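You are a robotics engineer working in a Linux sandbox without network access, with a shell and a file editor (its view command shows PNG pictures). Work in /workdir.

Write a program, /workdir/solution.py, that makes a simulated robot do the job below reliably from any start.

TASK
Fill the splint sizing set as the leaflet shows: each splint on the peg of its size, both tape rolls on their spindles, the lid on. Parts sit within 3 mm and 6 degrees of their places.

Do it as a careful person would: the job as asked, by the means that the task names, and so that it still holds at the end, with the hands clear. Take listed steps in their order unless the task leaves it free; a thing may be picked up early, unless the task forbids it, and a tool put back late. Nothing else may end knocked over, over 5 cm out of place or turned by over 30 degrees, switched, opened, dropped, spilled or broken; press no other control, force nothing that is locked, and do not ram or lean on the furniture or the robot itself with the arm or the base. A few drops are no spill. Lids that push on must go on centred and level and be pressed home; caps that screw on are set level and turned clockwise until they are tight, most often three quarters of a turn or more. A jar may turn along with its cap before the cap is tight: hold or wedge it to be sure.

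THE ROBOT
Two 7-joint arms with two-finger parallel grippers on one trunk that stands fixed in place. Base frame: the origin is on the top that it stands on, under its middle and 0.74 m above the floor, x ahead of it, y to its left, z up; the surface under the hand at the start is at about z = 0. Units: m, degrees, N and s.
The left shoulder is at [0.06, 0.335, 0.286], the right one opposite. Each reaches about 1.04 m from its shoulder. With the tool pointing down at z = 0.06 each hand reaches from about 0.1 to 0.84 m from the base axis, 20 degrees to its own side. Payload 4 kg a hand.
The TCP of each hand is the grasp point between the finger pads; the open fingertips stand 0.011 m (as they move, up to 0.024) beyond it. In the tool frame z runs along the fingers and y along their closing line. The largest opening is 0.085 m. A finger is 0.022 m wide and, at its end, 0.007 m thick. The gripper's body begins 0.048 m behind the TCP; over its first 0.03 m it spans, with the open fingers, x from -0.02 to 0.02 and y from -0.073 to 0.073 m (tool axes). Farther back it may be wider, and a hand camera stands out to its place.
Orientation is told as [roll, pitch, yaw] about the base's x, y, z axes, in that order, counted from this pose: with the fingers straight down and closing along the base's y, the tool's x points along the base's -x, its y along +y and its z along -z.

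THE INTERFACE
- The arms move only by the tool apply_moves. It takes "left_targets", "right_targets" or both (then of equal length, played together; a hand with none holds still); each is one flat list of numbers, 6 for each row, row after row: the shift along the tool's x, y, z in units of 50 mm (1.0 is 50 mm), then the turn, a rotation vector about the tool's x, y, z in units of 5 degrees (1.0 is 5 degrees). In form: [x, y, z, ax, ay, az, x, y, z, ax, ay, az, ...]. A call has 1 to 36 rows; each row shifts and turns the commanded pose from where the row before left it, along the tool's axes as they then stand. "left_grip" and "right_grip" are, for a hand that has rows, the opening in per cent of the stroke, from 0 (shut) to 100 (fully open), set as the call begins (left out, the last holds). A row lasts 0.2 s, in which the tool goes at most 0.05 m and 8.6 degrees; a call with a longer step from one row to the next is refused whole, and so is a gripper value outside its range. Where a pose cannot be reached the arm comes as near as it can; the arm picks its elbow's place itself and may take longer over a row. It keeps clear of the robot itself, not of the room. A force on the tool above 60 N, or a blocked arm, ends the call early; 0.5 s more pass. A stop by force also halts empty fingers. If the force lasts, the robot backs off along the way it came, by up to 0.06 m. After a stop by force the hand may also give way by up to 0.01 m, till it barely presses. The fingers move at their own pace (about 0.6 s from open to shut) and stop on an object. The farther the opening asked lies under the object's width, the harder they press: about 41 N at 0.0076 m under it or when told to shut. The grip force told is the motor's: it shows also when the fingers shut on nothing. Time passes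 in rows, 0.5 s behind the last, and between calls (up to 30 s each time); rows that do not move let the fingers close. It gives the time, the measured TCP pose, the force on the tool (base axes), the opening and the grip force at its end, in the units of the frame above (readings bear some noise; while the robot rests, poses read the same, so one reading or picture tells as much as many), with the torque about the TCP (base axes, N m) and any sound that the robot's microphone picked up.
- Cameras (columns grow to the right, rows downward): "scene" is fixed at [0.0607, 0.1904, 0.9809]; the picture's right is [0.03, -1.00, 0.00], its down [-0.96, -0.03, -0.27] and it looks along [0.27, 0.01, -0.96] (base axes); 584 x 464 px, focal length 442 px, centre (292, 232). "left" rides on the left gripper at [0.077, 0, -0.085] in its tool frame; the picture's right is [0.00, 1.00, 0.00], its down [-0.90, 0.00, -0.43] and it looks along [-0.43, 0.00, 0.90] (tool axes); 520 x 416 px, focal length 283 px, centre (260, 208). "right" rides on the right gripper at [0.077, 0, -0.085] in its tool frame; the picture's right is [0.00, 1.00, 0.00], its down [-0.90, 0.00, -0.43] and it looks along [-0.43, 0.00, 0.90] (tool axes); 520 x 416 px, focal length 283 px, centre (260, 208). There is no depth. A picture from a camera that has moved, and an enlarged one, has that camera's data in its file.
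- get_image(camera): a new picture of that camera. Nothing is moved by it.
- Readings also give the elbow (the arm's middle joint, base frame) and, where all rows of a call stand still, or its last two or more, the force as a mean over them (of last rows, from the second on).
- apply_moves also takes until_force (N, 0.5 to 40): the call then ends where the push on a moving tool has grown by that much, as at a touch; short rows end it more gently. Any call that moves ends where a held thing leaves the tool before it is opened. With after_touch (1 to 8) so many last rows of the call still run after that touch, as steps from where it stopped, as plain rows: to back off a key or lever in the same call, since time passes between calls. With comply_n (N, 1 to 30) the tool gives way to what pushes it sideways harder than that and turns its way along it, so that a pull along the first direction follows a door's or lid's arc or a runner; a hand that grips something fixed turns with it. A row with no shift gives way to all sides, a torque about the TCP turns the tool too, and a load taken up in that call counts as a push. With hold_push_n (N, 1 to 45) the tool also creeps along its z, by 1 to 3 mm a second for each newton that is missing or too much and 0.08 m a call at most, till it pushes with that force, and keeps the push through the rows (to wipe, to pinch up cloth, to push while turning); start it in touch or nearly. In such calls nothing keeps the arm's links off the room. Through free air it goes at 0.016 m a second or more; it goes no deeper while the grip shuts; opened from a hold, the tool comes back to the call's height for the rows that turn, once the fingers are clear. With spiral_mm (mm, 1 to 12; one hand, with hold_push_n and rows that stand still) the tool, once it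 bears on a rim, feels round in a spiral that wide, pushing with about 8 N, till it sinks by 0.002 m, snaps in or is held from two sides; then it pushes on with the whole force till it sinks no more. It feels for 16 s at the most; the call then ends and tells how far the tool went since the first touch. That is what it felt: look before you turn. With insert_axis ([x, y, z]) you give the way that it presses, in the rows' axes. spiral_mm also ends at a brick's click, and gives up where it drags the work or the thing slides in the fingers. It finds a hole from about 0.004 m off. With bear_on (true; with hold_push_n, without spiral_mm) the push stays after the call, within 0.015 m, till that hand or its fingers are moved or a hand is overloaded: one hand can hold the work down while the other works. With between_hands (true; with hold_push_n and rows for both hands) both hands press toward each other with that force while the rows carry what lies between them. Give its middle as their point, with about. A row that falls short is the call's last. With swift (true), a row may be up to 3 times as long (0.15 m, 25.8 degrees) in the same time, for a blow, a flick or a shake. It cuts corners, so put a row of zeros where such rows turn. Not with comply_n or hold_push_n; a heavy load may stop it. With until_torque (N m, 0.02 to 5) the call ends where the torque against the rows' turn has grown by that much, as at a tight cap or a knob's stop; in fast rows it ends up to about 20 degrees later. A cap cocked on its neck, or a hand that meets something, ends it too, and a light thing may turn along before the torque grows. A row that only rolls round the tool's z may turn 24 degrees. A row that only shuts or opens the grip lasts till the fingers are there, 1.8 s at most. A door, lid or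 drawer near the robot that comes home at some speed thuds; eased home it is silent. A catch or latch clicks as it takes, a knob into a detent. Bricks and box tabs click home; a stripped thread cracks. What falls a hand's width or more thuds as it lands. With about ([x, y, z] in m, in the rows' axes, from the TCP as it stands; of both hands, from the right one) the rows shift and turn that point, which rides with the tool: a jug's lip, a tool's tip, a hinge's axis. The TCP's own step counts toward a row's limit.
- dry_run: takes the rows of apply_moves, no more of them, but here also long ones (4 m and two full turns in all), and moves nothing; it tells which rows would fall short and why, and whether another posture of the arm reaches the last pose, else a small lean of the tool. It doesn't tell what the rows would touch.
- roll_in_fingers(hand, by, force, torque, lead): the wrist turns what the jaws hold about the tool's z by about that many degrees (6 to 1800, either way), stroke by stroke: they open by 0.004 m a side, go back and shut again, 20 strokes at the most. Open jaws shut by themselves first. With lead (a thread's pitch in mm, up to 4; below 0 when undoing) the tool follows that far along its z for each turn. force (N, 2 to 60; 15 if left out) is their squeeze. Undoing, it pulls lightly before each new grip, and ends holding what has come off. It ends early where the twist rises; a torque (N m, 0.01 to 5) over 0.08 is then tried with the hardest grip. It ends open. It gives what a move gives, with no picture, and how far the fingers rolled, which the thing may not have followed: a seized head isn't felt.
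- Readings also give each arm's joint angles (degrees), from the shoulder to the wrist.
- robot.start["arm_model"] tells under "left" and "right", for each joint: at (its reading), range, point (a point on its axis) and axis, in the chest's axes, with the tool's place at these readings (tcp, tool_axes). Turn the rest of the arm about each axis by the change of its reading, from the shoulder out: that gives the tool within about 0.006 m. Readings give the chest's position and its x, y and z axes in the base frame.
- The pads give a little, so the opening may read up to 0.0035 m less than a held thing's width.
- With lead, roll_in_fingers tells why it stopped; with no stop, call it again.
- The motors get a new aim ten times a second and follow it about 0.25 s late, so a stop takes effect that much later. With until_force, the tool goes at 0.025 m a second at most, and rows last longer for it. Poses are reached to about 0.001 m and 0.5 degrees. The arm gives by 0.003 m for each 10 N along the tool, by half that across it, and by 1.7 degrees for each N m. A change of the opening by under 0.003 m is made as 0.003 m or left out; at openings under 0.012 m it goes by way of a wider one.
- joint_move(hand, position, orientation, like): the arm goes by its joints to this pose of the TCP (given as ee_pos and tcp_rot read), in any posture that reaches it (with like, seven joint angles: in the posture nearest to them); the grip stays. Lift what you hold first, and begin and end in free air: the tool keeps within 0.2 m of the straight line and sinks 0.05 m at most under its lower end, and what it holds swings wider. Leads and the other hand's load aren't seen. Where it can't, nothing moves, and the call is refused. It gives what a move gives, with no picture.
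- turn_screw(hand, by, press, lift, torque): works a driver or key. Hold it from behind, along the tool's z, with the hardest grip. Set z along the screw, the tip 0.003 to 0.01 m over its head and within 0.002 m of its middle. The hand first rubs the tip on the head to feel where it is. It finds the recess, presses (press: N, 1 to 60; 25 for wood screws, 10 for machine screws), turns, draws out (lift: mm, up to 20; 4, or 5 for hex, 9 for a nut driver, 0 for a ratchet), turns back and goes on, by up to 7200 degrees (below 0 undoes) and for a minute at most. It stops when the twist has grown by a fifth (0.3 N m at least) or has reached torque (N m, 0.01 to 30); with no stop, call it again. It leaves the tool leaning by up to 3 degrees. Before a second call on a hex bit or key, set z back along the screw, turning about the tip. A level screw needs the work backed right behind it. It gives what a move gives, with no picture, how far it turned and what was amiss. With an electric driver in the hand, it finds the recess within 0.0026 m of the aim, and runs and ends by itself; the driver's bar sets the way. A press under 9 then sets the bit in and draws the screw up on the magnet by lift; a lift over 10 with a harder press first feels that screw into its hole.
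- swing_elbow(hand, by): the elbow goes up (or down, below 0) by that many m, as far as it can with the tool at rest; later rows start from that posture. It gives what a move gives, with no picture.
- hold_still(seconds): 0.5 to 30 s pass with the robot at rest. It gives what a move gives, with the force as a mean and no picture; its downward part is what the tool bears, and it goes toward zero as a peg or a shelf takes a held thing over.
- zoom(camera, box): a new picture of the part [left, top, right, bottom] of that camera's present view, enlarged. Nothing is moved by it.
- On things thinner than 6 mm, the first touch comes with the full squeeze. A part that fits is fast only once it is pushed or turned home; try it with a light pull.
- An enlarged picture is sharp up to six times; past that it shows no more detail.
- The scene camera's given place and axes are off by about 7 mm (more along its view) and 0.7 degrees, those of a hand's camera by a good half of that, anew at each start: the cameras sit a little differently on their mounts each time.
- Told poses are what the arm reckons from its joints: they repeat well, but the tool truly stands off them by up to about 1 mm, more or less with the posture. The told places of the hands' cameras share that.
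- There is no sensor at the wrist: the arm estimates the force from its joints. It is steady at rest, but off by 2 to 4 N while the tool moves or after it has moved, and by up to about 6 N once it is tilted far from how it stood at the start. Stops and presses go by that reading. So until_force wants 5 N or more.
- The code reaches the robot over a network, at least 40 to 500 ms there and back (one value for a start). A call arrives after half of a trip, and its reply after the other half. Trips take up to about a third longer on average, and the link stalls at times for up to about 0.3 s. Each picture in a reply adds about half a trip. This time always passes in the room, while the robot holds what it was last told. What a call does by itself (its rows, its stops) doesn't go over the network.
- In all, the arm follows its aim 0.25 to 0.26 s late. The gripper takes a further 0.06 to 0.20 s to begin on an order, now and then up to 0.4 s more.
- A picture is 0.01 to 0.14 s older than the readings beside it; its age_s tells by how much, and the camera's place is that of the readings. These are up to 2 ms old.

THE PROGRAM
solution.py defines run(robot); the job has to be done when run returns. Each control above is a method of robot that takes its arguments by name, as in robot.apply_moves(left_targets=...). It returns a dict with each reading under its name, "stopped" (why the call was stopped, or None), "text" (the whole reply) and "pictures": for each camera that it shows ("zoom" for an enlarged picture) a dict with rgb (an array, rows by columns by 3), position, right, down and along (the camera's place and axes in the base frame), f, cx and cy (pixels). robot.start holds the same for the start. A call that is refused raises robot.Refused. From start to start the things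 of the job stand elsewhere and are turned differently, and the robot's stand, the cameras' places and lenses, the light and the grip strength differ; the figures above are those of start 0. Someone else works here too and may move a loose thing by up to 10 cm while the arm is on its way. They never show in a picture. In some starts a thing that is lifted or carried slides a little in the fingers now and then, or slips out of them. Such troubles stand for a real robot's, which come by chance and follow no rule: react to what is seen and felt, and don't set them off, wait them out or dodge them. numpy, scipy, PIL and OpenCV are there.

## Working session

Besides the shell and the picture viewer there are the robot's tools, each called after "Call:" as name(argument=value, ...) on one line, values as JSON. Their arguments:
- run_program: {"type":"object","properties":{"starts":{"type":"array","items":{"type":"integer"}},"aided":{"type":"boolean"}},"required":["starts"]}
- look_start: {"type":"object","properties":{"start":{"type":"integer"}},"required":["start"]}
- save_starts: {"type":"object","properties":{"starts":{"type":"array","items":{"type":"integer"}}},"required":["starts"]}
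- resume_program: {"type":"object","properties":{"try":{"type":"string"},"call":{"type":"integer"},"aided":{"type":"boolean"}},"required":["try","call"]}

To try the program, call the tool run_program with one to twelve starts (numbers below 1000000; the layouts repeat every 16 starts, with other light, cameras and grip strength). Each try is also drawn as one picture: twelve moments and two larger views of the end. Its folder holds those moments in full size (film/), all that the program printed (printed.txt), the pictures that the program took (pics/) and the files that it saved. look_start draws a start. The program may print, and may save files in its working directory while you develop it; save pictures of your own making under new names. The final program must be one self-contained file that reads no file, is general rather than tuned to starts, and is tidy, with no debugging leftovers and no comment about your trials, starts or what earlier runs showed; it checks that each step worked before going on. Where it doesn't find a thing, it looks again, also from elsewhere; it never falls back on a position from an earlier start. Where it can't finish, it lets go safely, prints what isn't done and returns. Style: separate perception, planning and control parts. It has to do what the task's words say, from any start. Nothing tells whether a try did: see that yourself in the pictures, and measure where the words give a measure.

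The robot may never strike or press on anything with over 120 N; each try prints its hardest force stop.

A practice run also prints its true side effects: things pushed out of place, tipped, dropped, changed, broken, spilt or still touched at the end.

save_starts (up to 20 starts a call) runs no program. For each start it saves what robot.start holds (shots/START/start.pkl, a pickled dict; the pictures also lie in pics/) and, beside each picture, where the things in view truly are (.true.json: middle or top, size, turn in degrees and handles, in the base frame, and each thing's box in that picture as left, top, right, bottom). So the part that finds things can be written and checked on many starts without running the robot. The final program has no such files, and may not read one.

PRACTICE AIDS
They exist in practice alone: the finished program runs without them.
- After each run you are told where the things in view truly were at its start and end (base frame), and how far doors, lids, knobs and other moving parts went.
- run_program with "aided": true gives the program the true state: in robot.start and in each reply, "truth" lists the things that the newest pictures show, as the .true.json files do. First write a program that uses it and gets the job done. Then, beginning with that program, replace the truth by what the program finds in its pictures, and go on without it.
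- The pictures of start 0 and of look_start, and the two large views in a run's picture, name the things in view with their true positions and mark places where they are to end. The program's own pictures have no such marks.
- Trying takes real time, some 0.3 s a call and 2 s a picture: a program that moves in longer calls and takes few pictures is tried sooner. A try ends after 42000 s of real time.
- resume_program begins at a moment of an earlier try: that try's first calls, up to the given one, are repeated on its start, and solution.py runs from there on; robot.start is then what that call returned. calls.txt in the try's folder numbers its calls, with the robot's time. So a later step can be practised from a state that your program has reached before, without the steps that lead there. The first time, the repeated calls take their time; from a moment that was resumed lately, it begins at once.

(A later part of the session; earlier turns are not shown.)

```bash
cd /workdir && cat src/3_planning.py
```

```text
# ======================================================================================
# PLANNING
# ======================================================================================

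CRUISE = 0.1                # the hand and its load travel above everything that lies loose
PLAY = 11 * MM              # how much wider than a part the fingers open
TIP_HEIGHT = {"splint": 8 * MM, "roll": 4 * MM, "lid": 74 * MM}
BEHIND_TIP = 12 * MM        # the part of the pads that bears on a part
SPARE = 12                  # degrees that the joints keep from their limits where the hand works
LEANS = (0, 8, -8, 16, -16, 24, -24, 32, -32, 40, -40, 46, -46, 53, -53)
CHANGE_OF_HANDS = 8         # costs are roughly seconds
SIDES = tuple(SHOULDERS)


def other_side(side):
    return SIDES[1 - SIDES.index(side)]


class Posture:
    """The elbow-up postures for some tool poses: seven angles, and how far they are from their limits."""

    def __init__(self, side, tools):
        tools = np.reshape(tools, (-1, 4, 4))
        self.shoulder = SHOULDERS[side]
        self.wrist = tools[:, :3, 3] - WRIST_TO_TCP * tools[:, :3, 2]
        x, y, z = (self.wrist - self.shoulder).T
        cosine = (x * x + y * y + z * z - UPPER_ARM ** 2 - FOREARM ** 2) / (2 * UPPER_ARM * FOREARM)
        bend, swing = np.arccos(cosine.clip(-1, 1)), np.arctan2(y, x)
        stoop = np.arctan2(np.hypot(x, y), z) - np.arctan2(FOREARM * np.sin(bend), UPPER_ARM + FOREARM * np.cos(bend))
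        self.elbow = self.shoulder + UPPER_ARM * Rotation.from_euler("ZY", np.c_[swing, stoop]).apply(UP)
        forearm = Rotation.from_euler("ZY", np.c_[swing, stoop + bend])
        hand = (forearm.inv() * Rotation.from_matrix(tools[:, :3, :3] * (-1, -1, 1))).as_euler("ZYZ")
        self.angles = np.degrees(np.c_[swing, stoop, np.zeros_like(bend), bend, hand])
        swing, stoop, _, bend, twirl, nod, roll = self.angles.T
        self.reach = np.min([175 - np.abs(swing), 120 - np.abs(stoop), 3 * (145 - bend), bend - 15,
                             130 - np.abs(twirl), 2 * (117 - nod), nod - 8], axis=0)
        self.spare = np.minimum(self.reach, 168 - np.abs(roll))

    def link_points(self):
        shares = np.linspace(0, 1, 8)[:, None, None]
        upper = self.shoulder + (0.3 + 0.7 * shares) * (self.elbow - self.shoulder)
        return np.concatenate([upper, self.elbow + shares * (self.wrist - self.elbow)]).swapaxes(0, 1)


def tools_at(side, angles):
    """The tool poses that rows of posture angles give."""
    upper = Rotation.from_euler("ZYZ", angles[:, :3], degrees=True)
    forearm = upper * Rotation.from_rotvec(np.outer(angles[:, 3], (0, 1, 0)), degrees=True)
    tools = np.tile(np.eye(4), (len(angles), 1, 1))
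    tools[:, :3, :3] = (forearm * Rotation.from_euler("ZYZ", angles[:, 4:], degrees=True)).as_matrix() * (-1, -1, 1)
    tools[:, :3, 3] = (SHOULDERS[side] + UPPER_ARM * upper.apply(UP) + FOREARM * forearm.apply(UP)
                       + WRIST_TO_TCP * tools[:, :3, 2])
    return tools


def effort(side, start, goals):
    """Rough seconds from a pose to each of some others."""
    return np.abs(Posture(side, goals).angles - Posture(side, start).angles).max(1) / 40


def arm_solids(side, tool, elbow, opening):
    wrist = carry(tool, -WRIST_TO_TCP * UP)
    return placed(hand_shape(round(opening / MM)), tool) + [
        rod(elbow, wrist, LINK_RADIUS), rod(SHOULDERS[side], elbow, LINK_RADIUS)]


def surface_points(solids, spacing):
    """Points spread over the surfaces of solids."""
    points = []
    for solid in (solid for solid in solids if not solid.flat):
        for corners in solid.points[ConvexHull(solid.points).simplices]:
            n = int(np.linalg.norm(corners - np.roll(corners, 1, 0), axis=1).max() / spacing) + 1
            points.append(np.array([(i, j, n - i - j) for i in range(n + 1) for j in range(n + 1 - i)]) @ corners / n)
    points = np.concatenate(points)
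    thinned = points[np.unique(np.round(points / spacing), axis=0, return_index=True)[1]]
    return np.concatenate([thinned] + [solid.points for solid in solids if len(solid.points) < 20])


@lru_cache(maxsize=None)
def hand_points(opening_mm):
    shape = hand_shape(opening_mm)
    return np.concatenate([surface_points(shape[0:2] + shape[3:5], 5 * MM),
                           surface_points(shape[2:3] + shape[5:], 16 * MM)])


def body_points(opening, part=None, hold=None):
    """Points of the hand, and of what it holds, in the tool frame."""
    points = hand_points(round(opening / MM))
    if part is None:
        return points
    return np.concatenate([points, carry(hold, surface_points(part.shape[:1], 12 * MM))])


def lowest(tools, points):
    tools = np.asarray(tools)
    return (tools[..., 2, :3] @ points.T).min(-1) + tools[..., 2, 3]


def lifted(tool, points, height=CRUISE):
    """The tool raised straight up until its lowest point is at a height."""
    return shifted(tool, UP * max(0.0, height - lowest(tool, points)))


def drawn_back(tool, points):
    """The tool drawn back along its own axis to where it travels and its camera has a good view."""
    return tool @ frame(-UP * max(0.085, (CRUISE - lowest(tool, points)) / -tool[2, 2]))


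def step_sizes(tools):
    """Shift and turn from each pose to the next."""
    turns = Rotation.from_matrix(tools[:-1, :3, :3].swapaxes(1, 2) @ tools[1:, :3, :3]).magnitude()
    return np.linalg.norm(np.diff(tools[:, :3, 3], axis=0), axis=1), np.degrees(turns)


def between(start, goal, share):
    step = inverse(start) @ goal
    return start @ twist(share * step[:3, 3], share * Rotation.from_matrix(step[:3, :3]).as_rotvec())


def line(start, goal, step=0.035):
    """Poses after `start` on a straight line to `goal`."""
    (length,), (angle,) = step_sizes(np.array([start, goal]))
    count = int(max(length / step, angle / 7)) + 1
    return [between(start, goal, share) for share in np.arange(1, count + 1) / count]


def arc(side, start, goal, roll, points, height, bulge=0.0):
    """Poses from one to another by evenly turning joints, kept above a height and bowed outwards."""
    ends = Posture(side, [start, goal]).angles
    if roll is not None:
        ends[0, 6] = roll + wrap(ends[0, 6] - roll)
    lows = lowest([start, goal], points)

    def sample(count):
        shares = np.linspace(0, 1, count + 1)
        angles = ends[0] + shares[:, None] * (ends[1] - ends[0])
        tools = tools_at(side, angles)
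        outward = np.c_[np.cos(np.radians(angles[:, 0])), np.sin(np.radians(angles[:, 0]))]
        tools[:, :2, 3] += bulge * np.sin(np.pi * shares)[:, None] * outward
        tools[:, 2, 3] += np.maximum(lows[0] + shares * (lows[1] - lows[0]), height) - lowest(tools, points)
        return tools

    lengths, angles = step_sizes(sample(40))
    middle = sample(int(40 * max(lengths.max() / 0.04, angles.max() / 8)) + 1)
    rise = line(start, middle[0]) if height > lows[0] + MM else []
    sink = line(middle[-1], goal) if height > lows[1] + MM else [goal]
    return rise + list(middle[1:]) + sink


def rests(part, spot, lying, yaws=range(0, 360, 20)):
    """Poses of a part over a spot: standing, or on its side with its top towards a heading and rolled any way."""
    if not lying:
        return [frame(spot, yaw) for yaw in yaws]
    tilt = tilt_of(part.pose)
    return [part.on_its_side(spot, yaw, tilt if tilt < 110 else 90) @ frame(yaw=spin)
            for yaw in yaws for spin in range(0, 360, 20)]


def slant(tools):
    """How far tools are from pointing straight down."""
    return np.degrees(np.arccos(-tools[..., 2, 2].clip(-1, 1)))


def sets_down_well(tools):
    """Whether tools point far enough down, with their two fingers at one height."""
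    return (slant(tools) < 60) & (np.abs(tools[..., 2, 1]) < 0.18)


def pad_corner(lean):
    """How far the lowest corner of a leaning finger lies under the middle of its pad."""
    return BEHIND_TIP * np.cos(np.radians(lean)) + 11 * MM * abs(np.sin(np.radians(lean)))


def standing_grasp(part, yaw, lean):
    """Tool pose with the pads low on an upright part's wall; the angles are counted from the part's axes."""
    point = UP * (TIP_HEIGHT[part.kind] + pad_corner(lean))
    return part.pose @ tool_pose(point, yaw, lean) @ frame(UP * (BEHIND_TIP - fingertip(part.width)))


def pad_rise(part, lean):
    """How far above a lying part's axis the pads have to be for the fingers to clear the table."""
    return max(0.0, 2.5 * MM + pad_corner(lean) - part.width / 2)


def lying_grasp(part, pose, flipped, lean, spin=0):
    """Tool pose across a part that is not upright; a positive lean is towards the part's top."""
    point = (max(4 * MM + pad_corner(lean), 0.4 * part.height), 0, pad_rise(part, lean))
    tool = tool_pose(point, 180, -lean) if flipped else tool_pose(point, 0, lean)
    axis = frame(pose[:3, 3], heading_of(pose), tilt_of(pose))
    return axis @ frame(yaw=spin, pitch=-90) @ tool @ frame(UP * (BEHIND_TIP - fingertip(part.width)))


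def endwise_grasp(part, flipped, lean):
    """Tool pose whose fingers close on the two ends of a part that lies on its side."""
    slope = tilt_of(part.pose) - 90
    axis = frame(part.middle, heading_of(part.pose), slope if abs(slope) > 12 else 0)
    tool = tool_pose(UP * pad_rise(part, lean), 90 if flipped else -90, lean)
    return axis @ tool @ frame(UP * (BEHIND_TIP - fingertip(part.height)))


def grasps_across(part, leans):
    if part.kind == "lid":
        return [standing_grasp(part, yaw, lean) for lean in leans[:7] for yaw in (0, 180)]
    if part.upright:
        return [standing_grasp(part, yaw, lean) for lean in leans[:11] for yaw in range(0, 360, 6)]
    spins = range(0, 360, 20) if tilt_of(part.pose) > 150 else [0]
    return [lying_grasp(part, part.pose, flipped, lean, spin)
            for lean in leans for flipped in (False, True) for spin in spins]


def grasps_endwise(part, leans):
    if part.kind == "lid" or abs(tilt_of(part.pose) - 90) > 40:
        return []
    return [endwise_grasp(part, flipped, lean) for lean in leans[:9] for flipped in (False, True)]


def off_centre(part, tools):
    """The grasps, and the same with the part nearer to an edge of the pads or a little askew between them."""
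    middle = frame(part.middle)
    turns = [middle @ frame(yaw=yaw) @ inverse(middle) for yaw in ([0] if part.upright else [0, 10, -10])]
    return [turn @ shifted(tool, aside * MM * heading(yaw_of(tool)) + higher * MM * UP)
            for tool in tools for turn in turns for aside in (0, 7, -7) for higher in (0, 4)]


def folded(side, swing):
    """The tool high up by its own shoulder, its camera turned outwards."""
    return tool_pose(SHOULDERS[side] + 0.3 * heading(swing) + 0.11 * UP, swing + 180)


def aimed(target, distance, yaw, lean):
    """Tool pose whose camera has a target a little above the middle of its picture."""
    sight = np.array([-np.sin(np.radians(21)), 0, np.cos(np.radians(21))])
    return tool_pose(target, yaw, lean) @ frame(-CAMERA_IN_TOOL - distance * sight)


class Obstacles:
    """What one arm has to keep clear of, each thing with a margin for how well its place is known."""

    def __init__(self, world, side, other_arm, without=(), tight=False):
        self.side = side
        fixtures = world.fixtures() + [BEHIND_LEAFLET.at(world.leaflet)]
        seated = [part for part in world.parts if part.seated]
        loose = [part for part in world.parts if not part.seated]
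        groups = (fixtures, other_arm, world.part_solids(seated + list(without)),
                  world.stand_solids() + world.part_solids(loose + list(without)))
        margins = (3, 25, 1.5, -0.5) if tight else (10, 25, 3, 0.5)
        self.solids = [(solid, margin * MM) for solids, margin in zip(groups, margins) for solid in solids]
        # The links keep their distance from tall things, but never more than their own shoulder does.
        self.tall = [(solid, min(LINK_RADIUS + 15 * MM, solid.distance(SHOULDERS[side][None], 0.2)[0] - 25 * MM))
                     for solid in fixtures + other_arm if solid is not ARM_BASES[side]]

    def gaps(self, tools, points):
        """For each tool pose, how much room the points and the arm's links have beyond the margins."""
        tools = np.reshape(tools, (-1, 4, 4))
        cloud = points @ tools[:, :3, :3].swapaxes(1, 2) + tools[:, None, :3, 3]
        low, high = cloud.min((0, 1)) - 0.05, cloud.max((0, 1)) + 0.05
        gaps = cloud[..., 2].min(1) + 3 * MM
        for solid, margin in self.solids:
            if (solid.points.min(0) < high).all() and (solid.points.max(0) > low).all():
                gaps = np.minimum(gaps, solid.distance(cloud, margin + 0.02).min(1) - margin)
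        links = Posture(self.side, tools).link_points()
        for solid, margin in self.tall:
            gaps = np.minimum(gaps, solid.distance(links, 0.1).min(1) - margin)
        return gaps

    def access(self, tool, points, spare=SPARE):
        """Least room at a pose, straight above it and back along its axis; negative if out of reach."""
        ends = (lifted(tool, points, CRUISE + 0.02), drawn_back(tool, points))
        if Posture(self.side, [tool, *ends]).spare.min() < spare:
            return -1.0
        gap = self.gaps(tool, points)[0]
        if gap < 0:
            return gap
        sweep = [shifted(tool, share * (end - tool)[:3, 3]) for end in ends for share in (0.12, 0.3, 0.6, 1)]
        return min(gap, self.gaps(sweep, points).min())

    def hide(self, eye, target):
        """Whether anything stands in a line of sight, but for what is at the target itself."""
        sight = target + np.linspace(0, 0.9, 50)[:, None] * (eye - target)
        gaps = (solid.distance(sight) for solid, _ in self.solids)
        return any(gap.min() < min(8 * MM, gap[0]) and gap[0] > 0 for gap in gaps)


@dataclass
class Transfer:
    """Which hand takes a part how, and where to. `spin` turns the part on its seat; None is no seat."""
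    side: str
    grasp: np.ndarray
    opening: float
    tight: bool
    goal: np.ndarray
    spin: float = None


class Grasps:
    """Some ways of taking a part, all of one width; tight ones leave less room round the fingers."""

    def __init__(self, planner, part, tools, width, tight=False):
        self.planner, self.part, self.tight = planner, part, tight
        self.picks = np.reshape([tool for tool in tools if slant(tool) < 60], (-1, 4, 4))
        self.opening = width + (PLAY / 2 if tight else PLAY)
        self.obstacles = {side: planner.obstacles(side, [part], tight=tight) for side in SIDES}
        self.known = {}

    def room(self, side, tool):
        key = side, tuple(np.round(tool[:3].ravel(), 3))
            allowed = self.planner.allowed(side, tool)
            self.known[key] = self.obstacles[side].access(tool, body_points(self.opening)) if allowed else -1.0

    @property
    def feasible(self):
        return any(self.room(side, tool) > 0 for tool in self.picks for side in SIDES)

    def best_transfer(self, goals, starts, active):
        """Of all pairs of grasp and goal, the one with the most room for the least effort."""
        picks = self.picks
        puts = np.reshape([goal for goal, _ in goals], (1, -1, 4, 4)) @ (inverse(self.part.pose) @ picks)[:, None]
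        of_grasp, of_goal = np.nonzero(sets_down_well(puts))
        if not len(puts := puts[of_grasp, of_goal]):
            return None
        leaning = sum(0.4 * np.maximum(angle, 2 * angle - 45) for angle in (slant(picks)[of_grasp], slant(puts)))
        options = []
        for side, start in starts.items():
            before, after = Posture(side, picks), Posture(side, puts)
            spare = np.minimum(before.spare[of_grasp], after.spare)
            costs = (effort(side, start, picks)[of_grasp] + CHANGE_OF_HANDS * (side != active) + leaning
                     + np.abs(after.angles - before.angles[of_grasp]).max(1) / 40 + 0.2 * np.maximum(0, 25 - spare))
            options += [(costs[k], side, k) for k in np.flatnonzero(spare >= SPARE)]
        best, least = None, np.inf
        for cost, side, k in sorted(options):
            if cost >= least:
                break
            pick = picks[of_grasp[k]]
            if (first := self.room(side, pick)) > 0 and (second := self.room(side, puts[k])) > 0:
                cost += sum(14 * max(0, 1 - gap / (5 * MM)) for gap in (first, second))
                if cost < least:
                    best, least = Transfer(side, pick, self.opening, self.tight, *goals[of_goal[k]]), cost
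        return best


class Planner:
    """Chooses viewpoints, grasps and paths for one arm at a time, while the other is parked."""

    def __init__(self, world):
        self.world = world
        self.parking = {}
        self.refused = []

    def obstacles(self, side, without=(), other_arm=None, tight=False):
        if other_arm is None:
            other, tool = other_side(side), self.parking[other_side(side)]
            other_arm = arm_solids(other, tool, Posture(other, tool).elbow[0], STROKE)
        return Obstacles(self.world, side, other_arm, without, tight)

    def allowed(self, side, tool):
        """False near a pose that the arm has failed to reach."""
        return not any(refused == side and apart(tool, pose) < 0.06 and step_sizes(np.array([tool, pose]))[1] < 14
                       for refused, pose in self.refused)

    def choose_parking(self):
        """For each arm a folded pose that it can swing to, as far as may be from the work."""
        work = np.array([pose[:2, 3] for pose in [self.world.stand] + [part.pose for part in self.world.parts]
                         if pose is not None] + [(0, 0)])
        swings = np.arange(-100, 101, 10)
        for side, shoulder in SHOULDERS.items():
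            tools = [folded(side, swing) for swing in swings]
            gaps = Obstacles(self.world, side, []).gaps(tools, body_points(STROKE))
            stretches, _ = ndimage.label(gaps > min(15 * MM, gaps.max() - 5 * MM))
            inward = np.argmin(np.abs(swings + 50 * np.sign(shoulder[1])) + 1000 * (stretches == 0))
            distances = np.array([np.linalg.norm(work - tool[:2, 3], axis=1).min() for tool in tools])
            merits = np.minimum(distances, 0.35) - np.abs(swings) / 5000 + (stretches == stretches[inward])
            self.parking[side] = tools[np.argmax(merits)]

    def route(self, obstacles, start, goal, roll, points):
        """The lowest clear path between two poses, if need be with the arm folded on the way; or None."""
        at_start, at_goal = obstacles.gaps([start, goal], points)
        if at_goal < -15 * MM:
            return None
        need = min(8 * MM, at_start - MM, at_goal - MM)
        first, last = (folded(obstacles.side, swing) for swing in Posture(obstacles.side, [start, goal]).angles[:, 0])
        for stops in ([goal], [last, goal], [first, goal], [first, last, goal]):
            legs = [self.leg(obstacles, a, b, roll if a is start else None, points, need)
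                    for a, b in zip([start] + stops, stops)]
            if all(legs):
                return sum(legs, [])
        return None

    @staticmethod
    def leg(obstacles, start, goal, roll, points, need):
        side = obstacles.side
        reach = min(3, Posture(side, [start, goal]).reach.min() - 1)
        for height, bulge in itertools.product((CRUISE, 0.15, 0.22, 0.3, 0.38), (0, 0.08, -0.08)):
            tools = arc(side, start, goal, roll, points, height, bulge)
            if Posture(side, tools).reach.min() >= reach and all(
                    obstacles.gaps(tools[k::4], points).min() >= need for k in range(min(4, len(tools)))):
                return tools
        return None

    @staticmethod
    def untwist(obstacles, tool, angles, points):
        """A pose at or above a tool's, and its elbow-up posture, that the joints can turn to in the clear."""
        need = min(5 * MM, obstacles.gaps(tool, points)[0] - 2 * MM)
        for rise in (0, 0.05, 0.12):
            goal = shifted(tool, UP * rise)
            posture = Posture(obstacles.side, goal)
            swept = tools_at(obstacles.side, np.linspace(angles, posture.angles[0], 12))
            swept[:, :3, 3] += np.linspace((tool - swept[0])[:3, 3], (goal - swept[-1])[:3, 3], 12)
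            if (posture.spare[0] > 0 and abs(posture.angles[0, 6] - angles[6]) < 120
                    and obstacles.gaps(swept, points).min() >= need):
                return goal, posture.angles[0]
        return None

    def viewpoints(self, target, distance, starts, active, seen_from=(), subject=None):
        """Yields (side, tool) that show a target, the handiest first, from other sides than `seen_from`."""
        options = []
        grid = list(itertools.product(range(0, 360, 15), (6, 18, 30, -6, -18, -30), (0, 0.06, 0.13)))
        tools = np.array([aimed(target, distance + farther, yaw, lean) for yaw, lean, farther in grid])
        sights = carry_each(tools, CAMERA_IN_TOOL) - target
        costs = np.array([abs(lean - 8) * (0.15 if lean > 0 else 0.35) + 45 * farther for _, lean, farther in grid])
        for earlier in seen_from:
            angle = np.abs(wrap(np.degrees(np.arctan2(sights[:, 1], sights[:, 0])) - earlier))
            costs += 0.4 * np.maximum(0, 110 - angle)
        for side, start in starts.items():
            posture = Posture(side, tools)
            total = costs + effort(side, start, tools) + CHANGE_OF_HANDS * (side != active)
            total += 0.5 * np.maximum(0, np.abs(posture.angles[:, 0]) - 85)
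            options += [(total[k], side, k) for k in np.flatnonzero(posture.spare >= SPARE)]
        obstacles = {side: self.obstacles(side) for side in starts}
        blockers = self.obstacles(active, [subject])
        points = body_points(STROKE)
        for _, side, k in sorted(options):
            if (lowest(tools[k], points) >= CRUISE and self.allowed(side, tools[k])
                    and obstacles[side].gaps(tools[k], points)[0] > 8 * MM
                    and (subject is None or not blockers.hide(target + sights[k], target))):
                yield side, tools[k]

    def transfer(self, part, starts, active, aside=False):
        """Takes a part to its seat if one grasp will do, else to a free spot from where one may."""
        if part.upright and not aside:
            spins = {"splint": [0], "roll": range(0, 360, 6), "lid": [0, 180]}[part.kind]
            goals = [(self.world.seat_of(part, spin), spin) for spin in spins]
            grasps = Grasps(self, part, grasps_across(part, LEANS[:7]), part.width)
            if direct := grasps.best_transfer(goals, starts, active):
                return direct
        spots = self.free_spots(part)
        attitudes = [False] if part.upright or part.kind == "lid" else [False, True]
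        for grasps in (grasps for grasps in self.ways_to_take(part) if grasps.feasible):
            for lying, spot in itertools.product(attitudes, spots):
                yaws = [yaw for yaw in range(0, 360, 20) if not lying or self.can_stand_up(part, spot, yaw)]
                goals = [(pose, None) for pose in rests(part, spot, lying, yaws)]
                if relay := grasps.best_transfer(goals, starts, active):
                    return relay
        return None

    def ways_to_take(self, part):
        """Yields sets of grasps, the surest first."""
        kinds = (grasps_across, part.width), (grasps_endwise, part.height)
        for grasps, width in kinds:
            yield Grasps(self, part, grasps(part, LEANS), width)
        for grasps, width in kinds:
            yield Grasps(self, part, off_centre(part, grasps(part, LEANS[:9])), width, tight=True)

    def neighbours(self, part):
        """The parts that are close enough to be in the fingers' way, loose ones and the nearest first."""
        gaps = {other: other.shape[0].at(other.pose).distance(part.middle[None], 0.1)[0]
                for other in self.world.parts if other is not part and other.pose is not None}
        return sorted((other for other in gaps if gaps[other] < 0.06), key=lambda other: (other.seated, gaps[other]))

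    def can_stand_up(self, part, spot, yaw):
        """Whether an arm could take a part that lay like this in the way that stands it up."""
        pose, points = rests(part, spot, True, [yaw])[0], body_points(part.width + PLAY)
        return any(self.obstacles(side, [part]).access(lying_grasp(part, pose, flipped, 46), points) > 3 * MM
                   for side in SIDES for flipped in (False, True))

    def set_down(self, side, start, part, hold):
        """A pose on the table where a hand can leave the part that it holds, or None."""
        obstacles, points = self.obstacles(side, [part]), body_points(part.width_in(hold) + PLAY)
        for lying, spot in itertools.product([False] + [True] * (part.kind != "lid"), self.free_spots(part, 20)):
            goals = np.array(rests(part, spot, lying))
            tools = goals @ inverse(hold)
            for k in np.argsort(effort(side, start, tools)):
                if sets_down_well(tools[k]) and self.allowed(side, tools[k]) and obstacles.access(tools[k], points) > 0:
                    return goals[k]
        return None

    def free_spots(self, part, count=6):
        """Bare places on the table, well within reach of an arm that also reaches the part's seat."""
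        world = self.world
        spots, seat = world.bare, world.seat_of(part)[:3, 3]
        solids = world.solids([part]) + [BEHIND_LEAFLET.at(world.leaflet)]
        edges = ConvexHull(spots[:, :2]).equations
        rooms = [solid.distance(spots + 0.012 * UP, 0.3) for solid in solids]
        rooms += [0.06 - (spots[:, :2] @ edges[:, :2].T + edges[:, 2]).max(1), spots[:, 0] - 0.05]
        rooms += [BASE_SHAPE.at(world.stand).distance(spots, 0.3) - 0.11] * world.stand_moved
        room = np.min(rooms, axis=0) - (0.14 if part.kind == "lid" else 0.03)
        awkward = np.min([np.abs(np.linalg.norm(spots[:, :2] - shoulder[:2], axis=1) - 0.45)
                          + 2 * max(0, abs(np.linalg.norm(seat[:2] - shoulder[:2]) - 0.48) - 0.2)
                          for shoulder in SHOULDERS.values()], axis=0)
        distance = np.linalg.norm(spots - part.middle, axis=1)
        costs = np.maximum(awkward, 0.08) + 3 * np.maximum(0, 0.09 - room) + 0.2 * distance + (distance < 0.05)
        chosen = []
        for k in np.argsort(costs):
            if len(chosen) < count and room[k] > 0.02 and all(np.linalg.norm(spots[k] - c) > 0.1 for c in chosen):
                chosen.append(spots[k])
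        return chosen
```

```bash
cd /workdir && sed -n 1,360p src/4_control.py
```

```text
# ======================================================================================
# CONTROL
# ======================================================================================

SQUEEZE = 4.5 * MM          # how far under a part's width the fingers are told to close
TOUCH = 8.0                 # newtons that count as a touch
ROWS_PER_CALL = 36
ATTEMPTS = 12               # how often one part is gone to before the next one has its turn
TURNS = 3                   # how many turns a part may have in vain


class Setback(Exception):
    """A step has not worked out: the part is looked at again and the step is planned anew."""


class Lost(Setback):
    """A part has been searched for in vain."""


class Blocked(Setback):
    """No hand can take a part where it lies."""


MISHAPS = (Setback, ArithmeticError, ValueError, RuntimeError, cv2.error)


def command(robot, control, **arguments):
    try:
        return getattr(robot, control)(**arguments)
    except robot.Refused as refusal:
        raise Setback(f"the robot refused a call ({refusal})") from None


class Arm:
    """One arm with its camera: sends poses to it as rows and keeps its readings."""

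    def __init__(self, robot, side):
        self.robot, self.side, self.camera = robot, side, Camera()
        self.note(robot.start)
        self.aim = self.tool
        self.camera_in_tool = inverse(self.tool) @ camera_pose(robot.start["pictures"][side])
        self.load, self.hold, self.sighted = None, None, None
        self.trail, self.dead_ends = [], 0

    def note(self, reply):
        side = self.side
        self.tool = frame(reply[f"{side}_ee_pos"])
        self.tool[:3, :3] = Rotation.from_euler("xyz", reply[f"{side}_tcp_rot"], degrees=True).as_matrix()
        self.tool = self.tool @ TOOL_DOWN
        self.opening = reply[f"{side}_gripper_width"]
        self.squeeze = reply[f"{side}_grasp_force"]
        self.elbow = np.array(reply[f"{side}_elbow"])
        self.angles = reply[f"{side}_joint angles"] * JOINT_SIGNS[side]
        self.roll = self.angles[6]

    def rows(self, tools):
        rows = []
        for before, after in zip([self.aim, *tools], tools):
            step = inverse(before) @ after
            rows += [*step[:3, 3] / 0.05, *Rotation.from_matrix(step[:3, :3]).as_rotvec(degrees=True) / 5]
        return {f"{self.side}_targets": [round(float(value), 6) for value in rows]}

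    def reaches(self, tools):
        return "would fall short" not in command(self.robot, "dry_run", **self.rows(tools))["text"]

    def follow(self, tools, opening=None, **guard):
        """Moves through some poses; returns why the move was stopped, or None."""
        grip = {} if opening is None else {f"{self.side}_grip": float(np.clip(100 * opening / STROKE, 0, 100))}
        reply = command(self.robot, "apply_moves", **self.rows(tools), **grip, **guard)
        self.note(reply)
        (length,), (angle,) = step_sizes(np.array([self.tool, tools[-1]]))
        astray = reply["stopped"] or length > 2.5 * MM or angle > 1.5
        self.aim = self.tool if astray else between(tools[-1], self.tool, 0.4)
        return reply["stopped"]

    def move(self, tools, opening=None):
        for first in range(0, len(tools), ROWS_PER_CALL):
            if reason := self.follow(tools[first:first + ROWS_PER_CALL], opening):
                raise Setback(f"the {self.side} arm was stopped ({reason})")

    def glide(self, goal, step=0.035):
        self.move(line(self.aim, goal, step))

    def feel_towards(self, goal, force=TOUCH):
        """Moves gently, slowest at the end, until a touch; returns how far short of the goal it is."""
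        way = (self.aim - goal)[:3, 3]
        length = np.linalg.norm(way)
        near = shifted(goal, way * min(1.0, 8 * MM / length))
        self.follow(line(self.aim, near, max(4 * MM, length / 28)) + line(near, goal, 1.5 * MM), until_force=force)
        return (self.tool - goal)[:3, 3] @ way / length

    def set_opening(self, opening):
        self.follow([self.aim], opening)

    def turn_joints(self, goal, angles):
        orientation = Rotation.from_matrix((goal @ TOOL_DOWN)[:3, :3]).as_euler("xyz", degrees=True)
        reply = command(self.robot, "joint_move", hand=self.side, position=goal[:3, 3].tolist(),
                        orientation=orientation.tolist(), like=(angles * JOINT_SIGNS[self.side]).tolist())
        self.note(reply)
        self.aim = self.tool if reply["stopped"] else goal

    @property
    def twisted(self):
        """Whether the arm has wandered from the posture that the planner reckons with."""
        return abs(self.angles[2]) > 35 or np.linalg.norm(self.elbow - Posture(self.side, self.tool).elbow[0]) > 0.07

    @property
    def solids(self):
        return arm_solids(self.side, self.tool, self.elbow, self.opening)

    @property
    def points(self):
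        return body_points(self.opening, self.load, self.hold)

    @property
    def load_width(self):
        return self.load.width_in(self.hold)

    @property
    def gripping(self):
        return self.squeeze > 5 and self.opening > self.load_width - SQUEEZE + 0.7 * MM


class Robot:
    """Both arms and the cameras: one arm works while the other is parked."""

    def __init__(self, robot, planner):
        self.robot, self.planner = robot, planner
        self.arms = {side: Arm(robot, side) for side in SIDES}
        self.scene_camera = Camera()
        self.active = self.arms[SIDES[0]]

    def view_of(self, picture, arm=None):
        solids = [solid for other in self.arms.values() if other is not arm for solid in other.solids]
        if arm is None:
            return View(picture, self.scene_camera, camera_pose(picture), solids)
        return View(picture, arm.camera, arm.tool @ arm.camera_in_tool, solids + arm.solids[:7] + arm.solids[-1:])

    def look(self, arm=None):
        """A new picture from a hand's camera, or from the scene camera."""
        name = "scene" if arm is None else arm.side
        return self.view_of(command(self.robot, "get_image", camera=name)["pictures"][name], arm)

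    def zoom(self, arm, wide, point, radius):
        """An enlarged picture round a point of the present view."""
        half = wide.size / 2 * np.clip(2 * radius * wide.scale(point) / wide.size[1], 1 / 6, 0.8)
        centre = np.clip(wide.project(point), half, wide.size - half)
        box = [int(value) for value in (*(centre - half), *(centre + half))]
        return self.view_of(command(self.robot, "zoom", camera=arm.side, box=box)["pictures"]["zoom"], arm)

    def starts(self):
        return {side: arm.aim for side, arm in self.arms.items()}

    def travel(self, arm, goal, opening=None):
        """Takes an arm to a pose by a clear path, once the other arm is out of its way."""
        self.park(self.arms[other_side(arm.side)])
        self.active = arm
        self.drive(arm, goal, opening)

    def park(self, arm):
        goal = self.planner.parking[arm.side]
        if np.linalg.norm((arm.aim - goal)[:3, 3]) > 0.02:
            self.drive(arm, goal)

    def drive(self, arm, goal, opening=None):
        points = body_points(max(arm.opening, opening or 0), arm.load, arm.hold)
        start = arm.aim
        path = self.planner.route(self.obstacles(arm), start, goal, arm.roll, points) or []
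        for tools in np.array_split(path, len(path) // 24 + 1):
            if not len(tools) or not arm.reaches(tools):
                self.untwist(arm)
                if not len(tools) or not arm.reaches(tools):
                    self.planner.refused.append((arm.side, goal))
                    self.back_out(arm)
                    raise Setback(f"the {arm.side} arm has no way there")
            arm.move(tools, opening)
            if arm.twisted:
                self.untwist(arm)
        arm.trail, arm.dead_ends = [start] + path, 0

    def obstacles(self, arm):
        return self.planner.obstacles(arm.side, [arm.load], self.arms[other_side(arm.side)].solids)

    def untwist(self, arm):
        """Brings an arm back into its elbow-up posture, where there is room for that."""
        here = arm.aim
        if (way := self.planner.untwist(self.obstacles(arm), here, arm.angles, arm.points)) is not None:
            with suppress(Setback):
                arm.turn_joints(*way)
            if np.linalg.norm((arm.aim - here)[:3, 3]) > MM:
                arm.glide(here)

    def back_out(self, arm):
        """An arm that finds no way on, time and again, goes back the way it came."""
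        arm.dead_ends += 1
        if arm.dead_ends >= 2 and arm.trail:
            points = arm.points
            stops, arm.trail = [arm.aim] + [lifted(tool, points) for tool in arm.trail[::-1]], []
            self.planner.refused.append((arm.side, arm.aim))
            arm.move([tool for a, b in zip(stops, stops[1:]) for tool in line(a, b, 0.045)])

    def go_and_face(self, target, distance, seen_from=(), subject=None, only=None):
        """Aims a hand's camera at a target; returns that arm."""
        for _ in range(4):
            starts = self.starts() if only is None else {only.side: only.aim}
            choice = next(self.planner.viewpoints(target, distance, starts, (only or self.active).side,
                                                  seen_from, subject), None)
            if choice is None:
                break
            try:
                self.travel(self.arms[choice[0]], choice[1], 0.06)
                return self.active
            except Setback:
                self.planner.refused.append(choice)
        raise Setback("there is no viewpoint to be had")


class Looking:
    """Moves the cameras about and keeps the world up to date."""

    def __init__(self, robot, world):
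        self.robot, self.world = robot, world
        self.recent = []

    def survey(self):
        """Each hand looks all round from on high; from that the large things and the parts are placed."""
        robot, world, views = self.robot, self.world, []
        for height, rolls, lean in ((0.38, (135, 45, -45, -135), 0), (0.45, (150, 75, 0, -75, -150), 12)):
            for arm in robot.arms.values():
                position = (*arm.aim[:2, 3], height)
                swing = Posture(arm.side, arm.aim).angles[0, 0]
                arm.glide(shifted(arm.aim, UP * (height - arm.aim[2, 3])))
                for roll in np.copysign(1, arm.roll) * np.array(rolls):
                    goal = tool_pose(position, swing + 180 - roll, lean)
                    arm.move(arc(arm.side, arm.aim, goal, arm.roll, body_points(STROKE), 0))
                    views.append(robot.look(arm))
            views.append(robot.look())
            for camera in {view.camera for view in views}:
                camera.learn_table([view for view in views if view.camera is camera])
            votes = Votes(views)
            world.stand, world.lid.pose = find_stand(votes, world), find_lid(votes)
            world.leaflet = find_leaflet(votes, world)
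            if all(pose is not None for pose in (world.stand, world.lid.pose, world.leaflet)):
                break
        world.cartons, world.bare = votes.cartons(), votes.bare_table()
        if world.stand is None or world.leaflet is None:
            raise Setback("the stand or the leaflet is nowhere to be seen")
        for part in world.parts[:-1]:
            part.pose = next((match.pose for match in standing(views, part, world)), None)
        self.recent = views

    def picture(self, arm, subject=None):
        """A new picture; the parts in it, but for the subject, are noted on the way."""
        view = self.robot.look(arm)
        self.recent = self.recent[-11:] + [view]
        if arm.camera.calibrated:
            track_parts(view, self.world, subject)
        return view

    def calibrate(self, arm):
        """Learns how a hand's camera sits from views of the stand from three sides."""
        views, poses = [], []
        for _ in range(9):
            middle = carry(self.world.stand, UP * PLATE_TOP)
            self.robot.go_and_face(middle, 0.25, [bearing(view, middle) for view in views], only=arm)
            view = self.picture(arm)
            fit = fit_stand([view], self.world, reach=4 * MM, search=14 * MM, free=True)
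            if fit.support < 0.6 or (poses and apart(fit.pose, poses[0]) > 0.014):
                self.seek_stand(arm)
                views, poses = [], []
                continue
            views.append(view)
            poses.append(fit.pose)
            if len(views) == 3:
                self.world.stand = calibrate_mount(arm.camera, views, poses)
                return
        raise Setback("the stand cannot be made out")

    def overview(self, target, only=None):
        """Yields wide views of a place from several sides."""
        seen_from = []
        for _ in range(3):
            view = self.picture(self.robot.go_and_face(target, 0.38, seen_from, only=only))
            seen_from.append(bearing(view, target))
            yield view

    def seek_stand(self, arm):
        """Finds the stand again after it has been moved, and with it what sits on it."""
        world, views = self.world, []
        riders = [part for part in world.parts if part.pose is not None and world.on_stand(part)]
        for view in self.overview(world.stand[:3, 3], arm):
            views.append(view)
            if (guess := find_stand(Votes(views), world)) is not None:
                fit = fit_stand([view], world, guess, 4 * MM, 12 * MM, free=not arm.camera.calibrated)
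                if fit.support > 0.6:
                    before, world.stand = world.stand, frame((*fit.pose[:2, 3], 0), yaw_of(fit.pose))
                    for part in riders:
                        part.pose = world.stand @ inverse(before) @ part.pose
                    return
        raise Setback("the stand cannot be found")

    def check_stand(self, arm, view):
        """Refines the stand's pose from a view; it is a setback if the stand is plainly not there any more."""
        world = self.world
        load = [] if arm.load in (None, world.lid) else placed(arm.load.shape[:1], arm.tool @ arm.hold)
        supports = []
        for search in (0, 12 * MM):
            fit = fit_stand([view], world, search=search, blockers=load)
            if fit.seen < 0.15:
                return
            if fit.support > 0.6:
                world.stand = frame((*fit.pose[:2, 3], 0), yaw_of(fit.pose))
                return
            supports.append(fit.support)
        if supports[0] < 0.4:
            world.stand_moved = True
            raise Setback("the stand is not where it was")

    def locate(self, part):
        """Measures a part from close by, and searches for it if it is not where it was."""
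        if part.pose is not None:
            if part.doubtful:
                part.doubtful = False
                self.examine(part)
            if self.inspect(part, patience=2):
                return
        last, rejected = part.pose, []
        try:
            for views in self.search_views(last):
                for pose in self.guesses(views, part, last):
                    if all(apart(pose, other) > 0.02 for other in rejected):
                        part.pose = pose
                        with suppress(Setback):
                            if self.inspect(part) or (self.examine(part) and self.inspect(part)):
                                last = part.pose
                                return
                        rejected.append(pose)
                part.pose = None
        finally:
            part.pose = last
        raise Lost(f"the {part.name} cannot be found")

    def guesses(self, views, part, last):
        """Where a lost part may be: standing somewhere, on its seat, or wherever its colour shows."""
        world = self.world
        poses = [match.pose for match in standing(views, part, world)[:2]]
        if last is not None and apart(last, world.seat_of(part)) < 0.04:
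            poses.append(world.seat_of(part))
        centre = (world.stand if last is None else last)[:3, 3]
        points = [patch.point for view in views for patch in stray_patches(view, part, world, part.centre[2])]
        points.sort(key=lambda point: np.linalg.norm(point - centre))
        return poses + [frame(point * (1, 1, 0)) for point in points[:2] if np.linalg.norm(point - centre) < 0.6]

    def search_views(self, last):
        """Yields fresh sets of views, first of where a part was last, then of the table round it."""
        yield self.recent[-1:]
        centre = (self.world.stand if last is None else last)[:3, 3] * (1, 1, 0)
        targets = [centre]
        for spot in sorted(self.world.bare, key=lambda spot: np.linalg.norm(spot - centre)):
```

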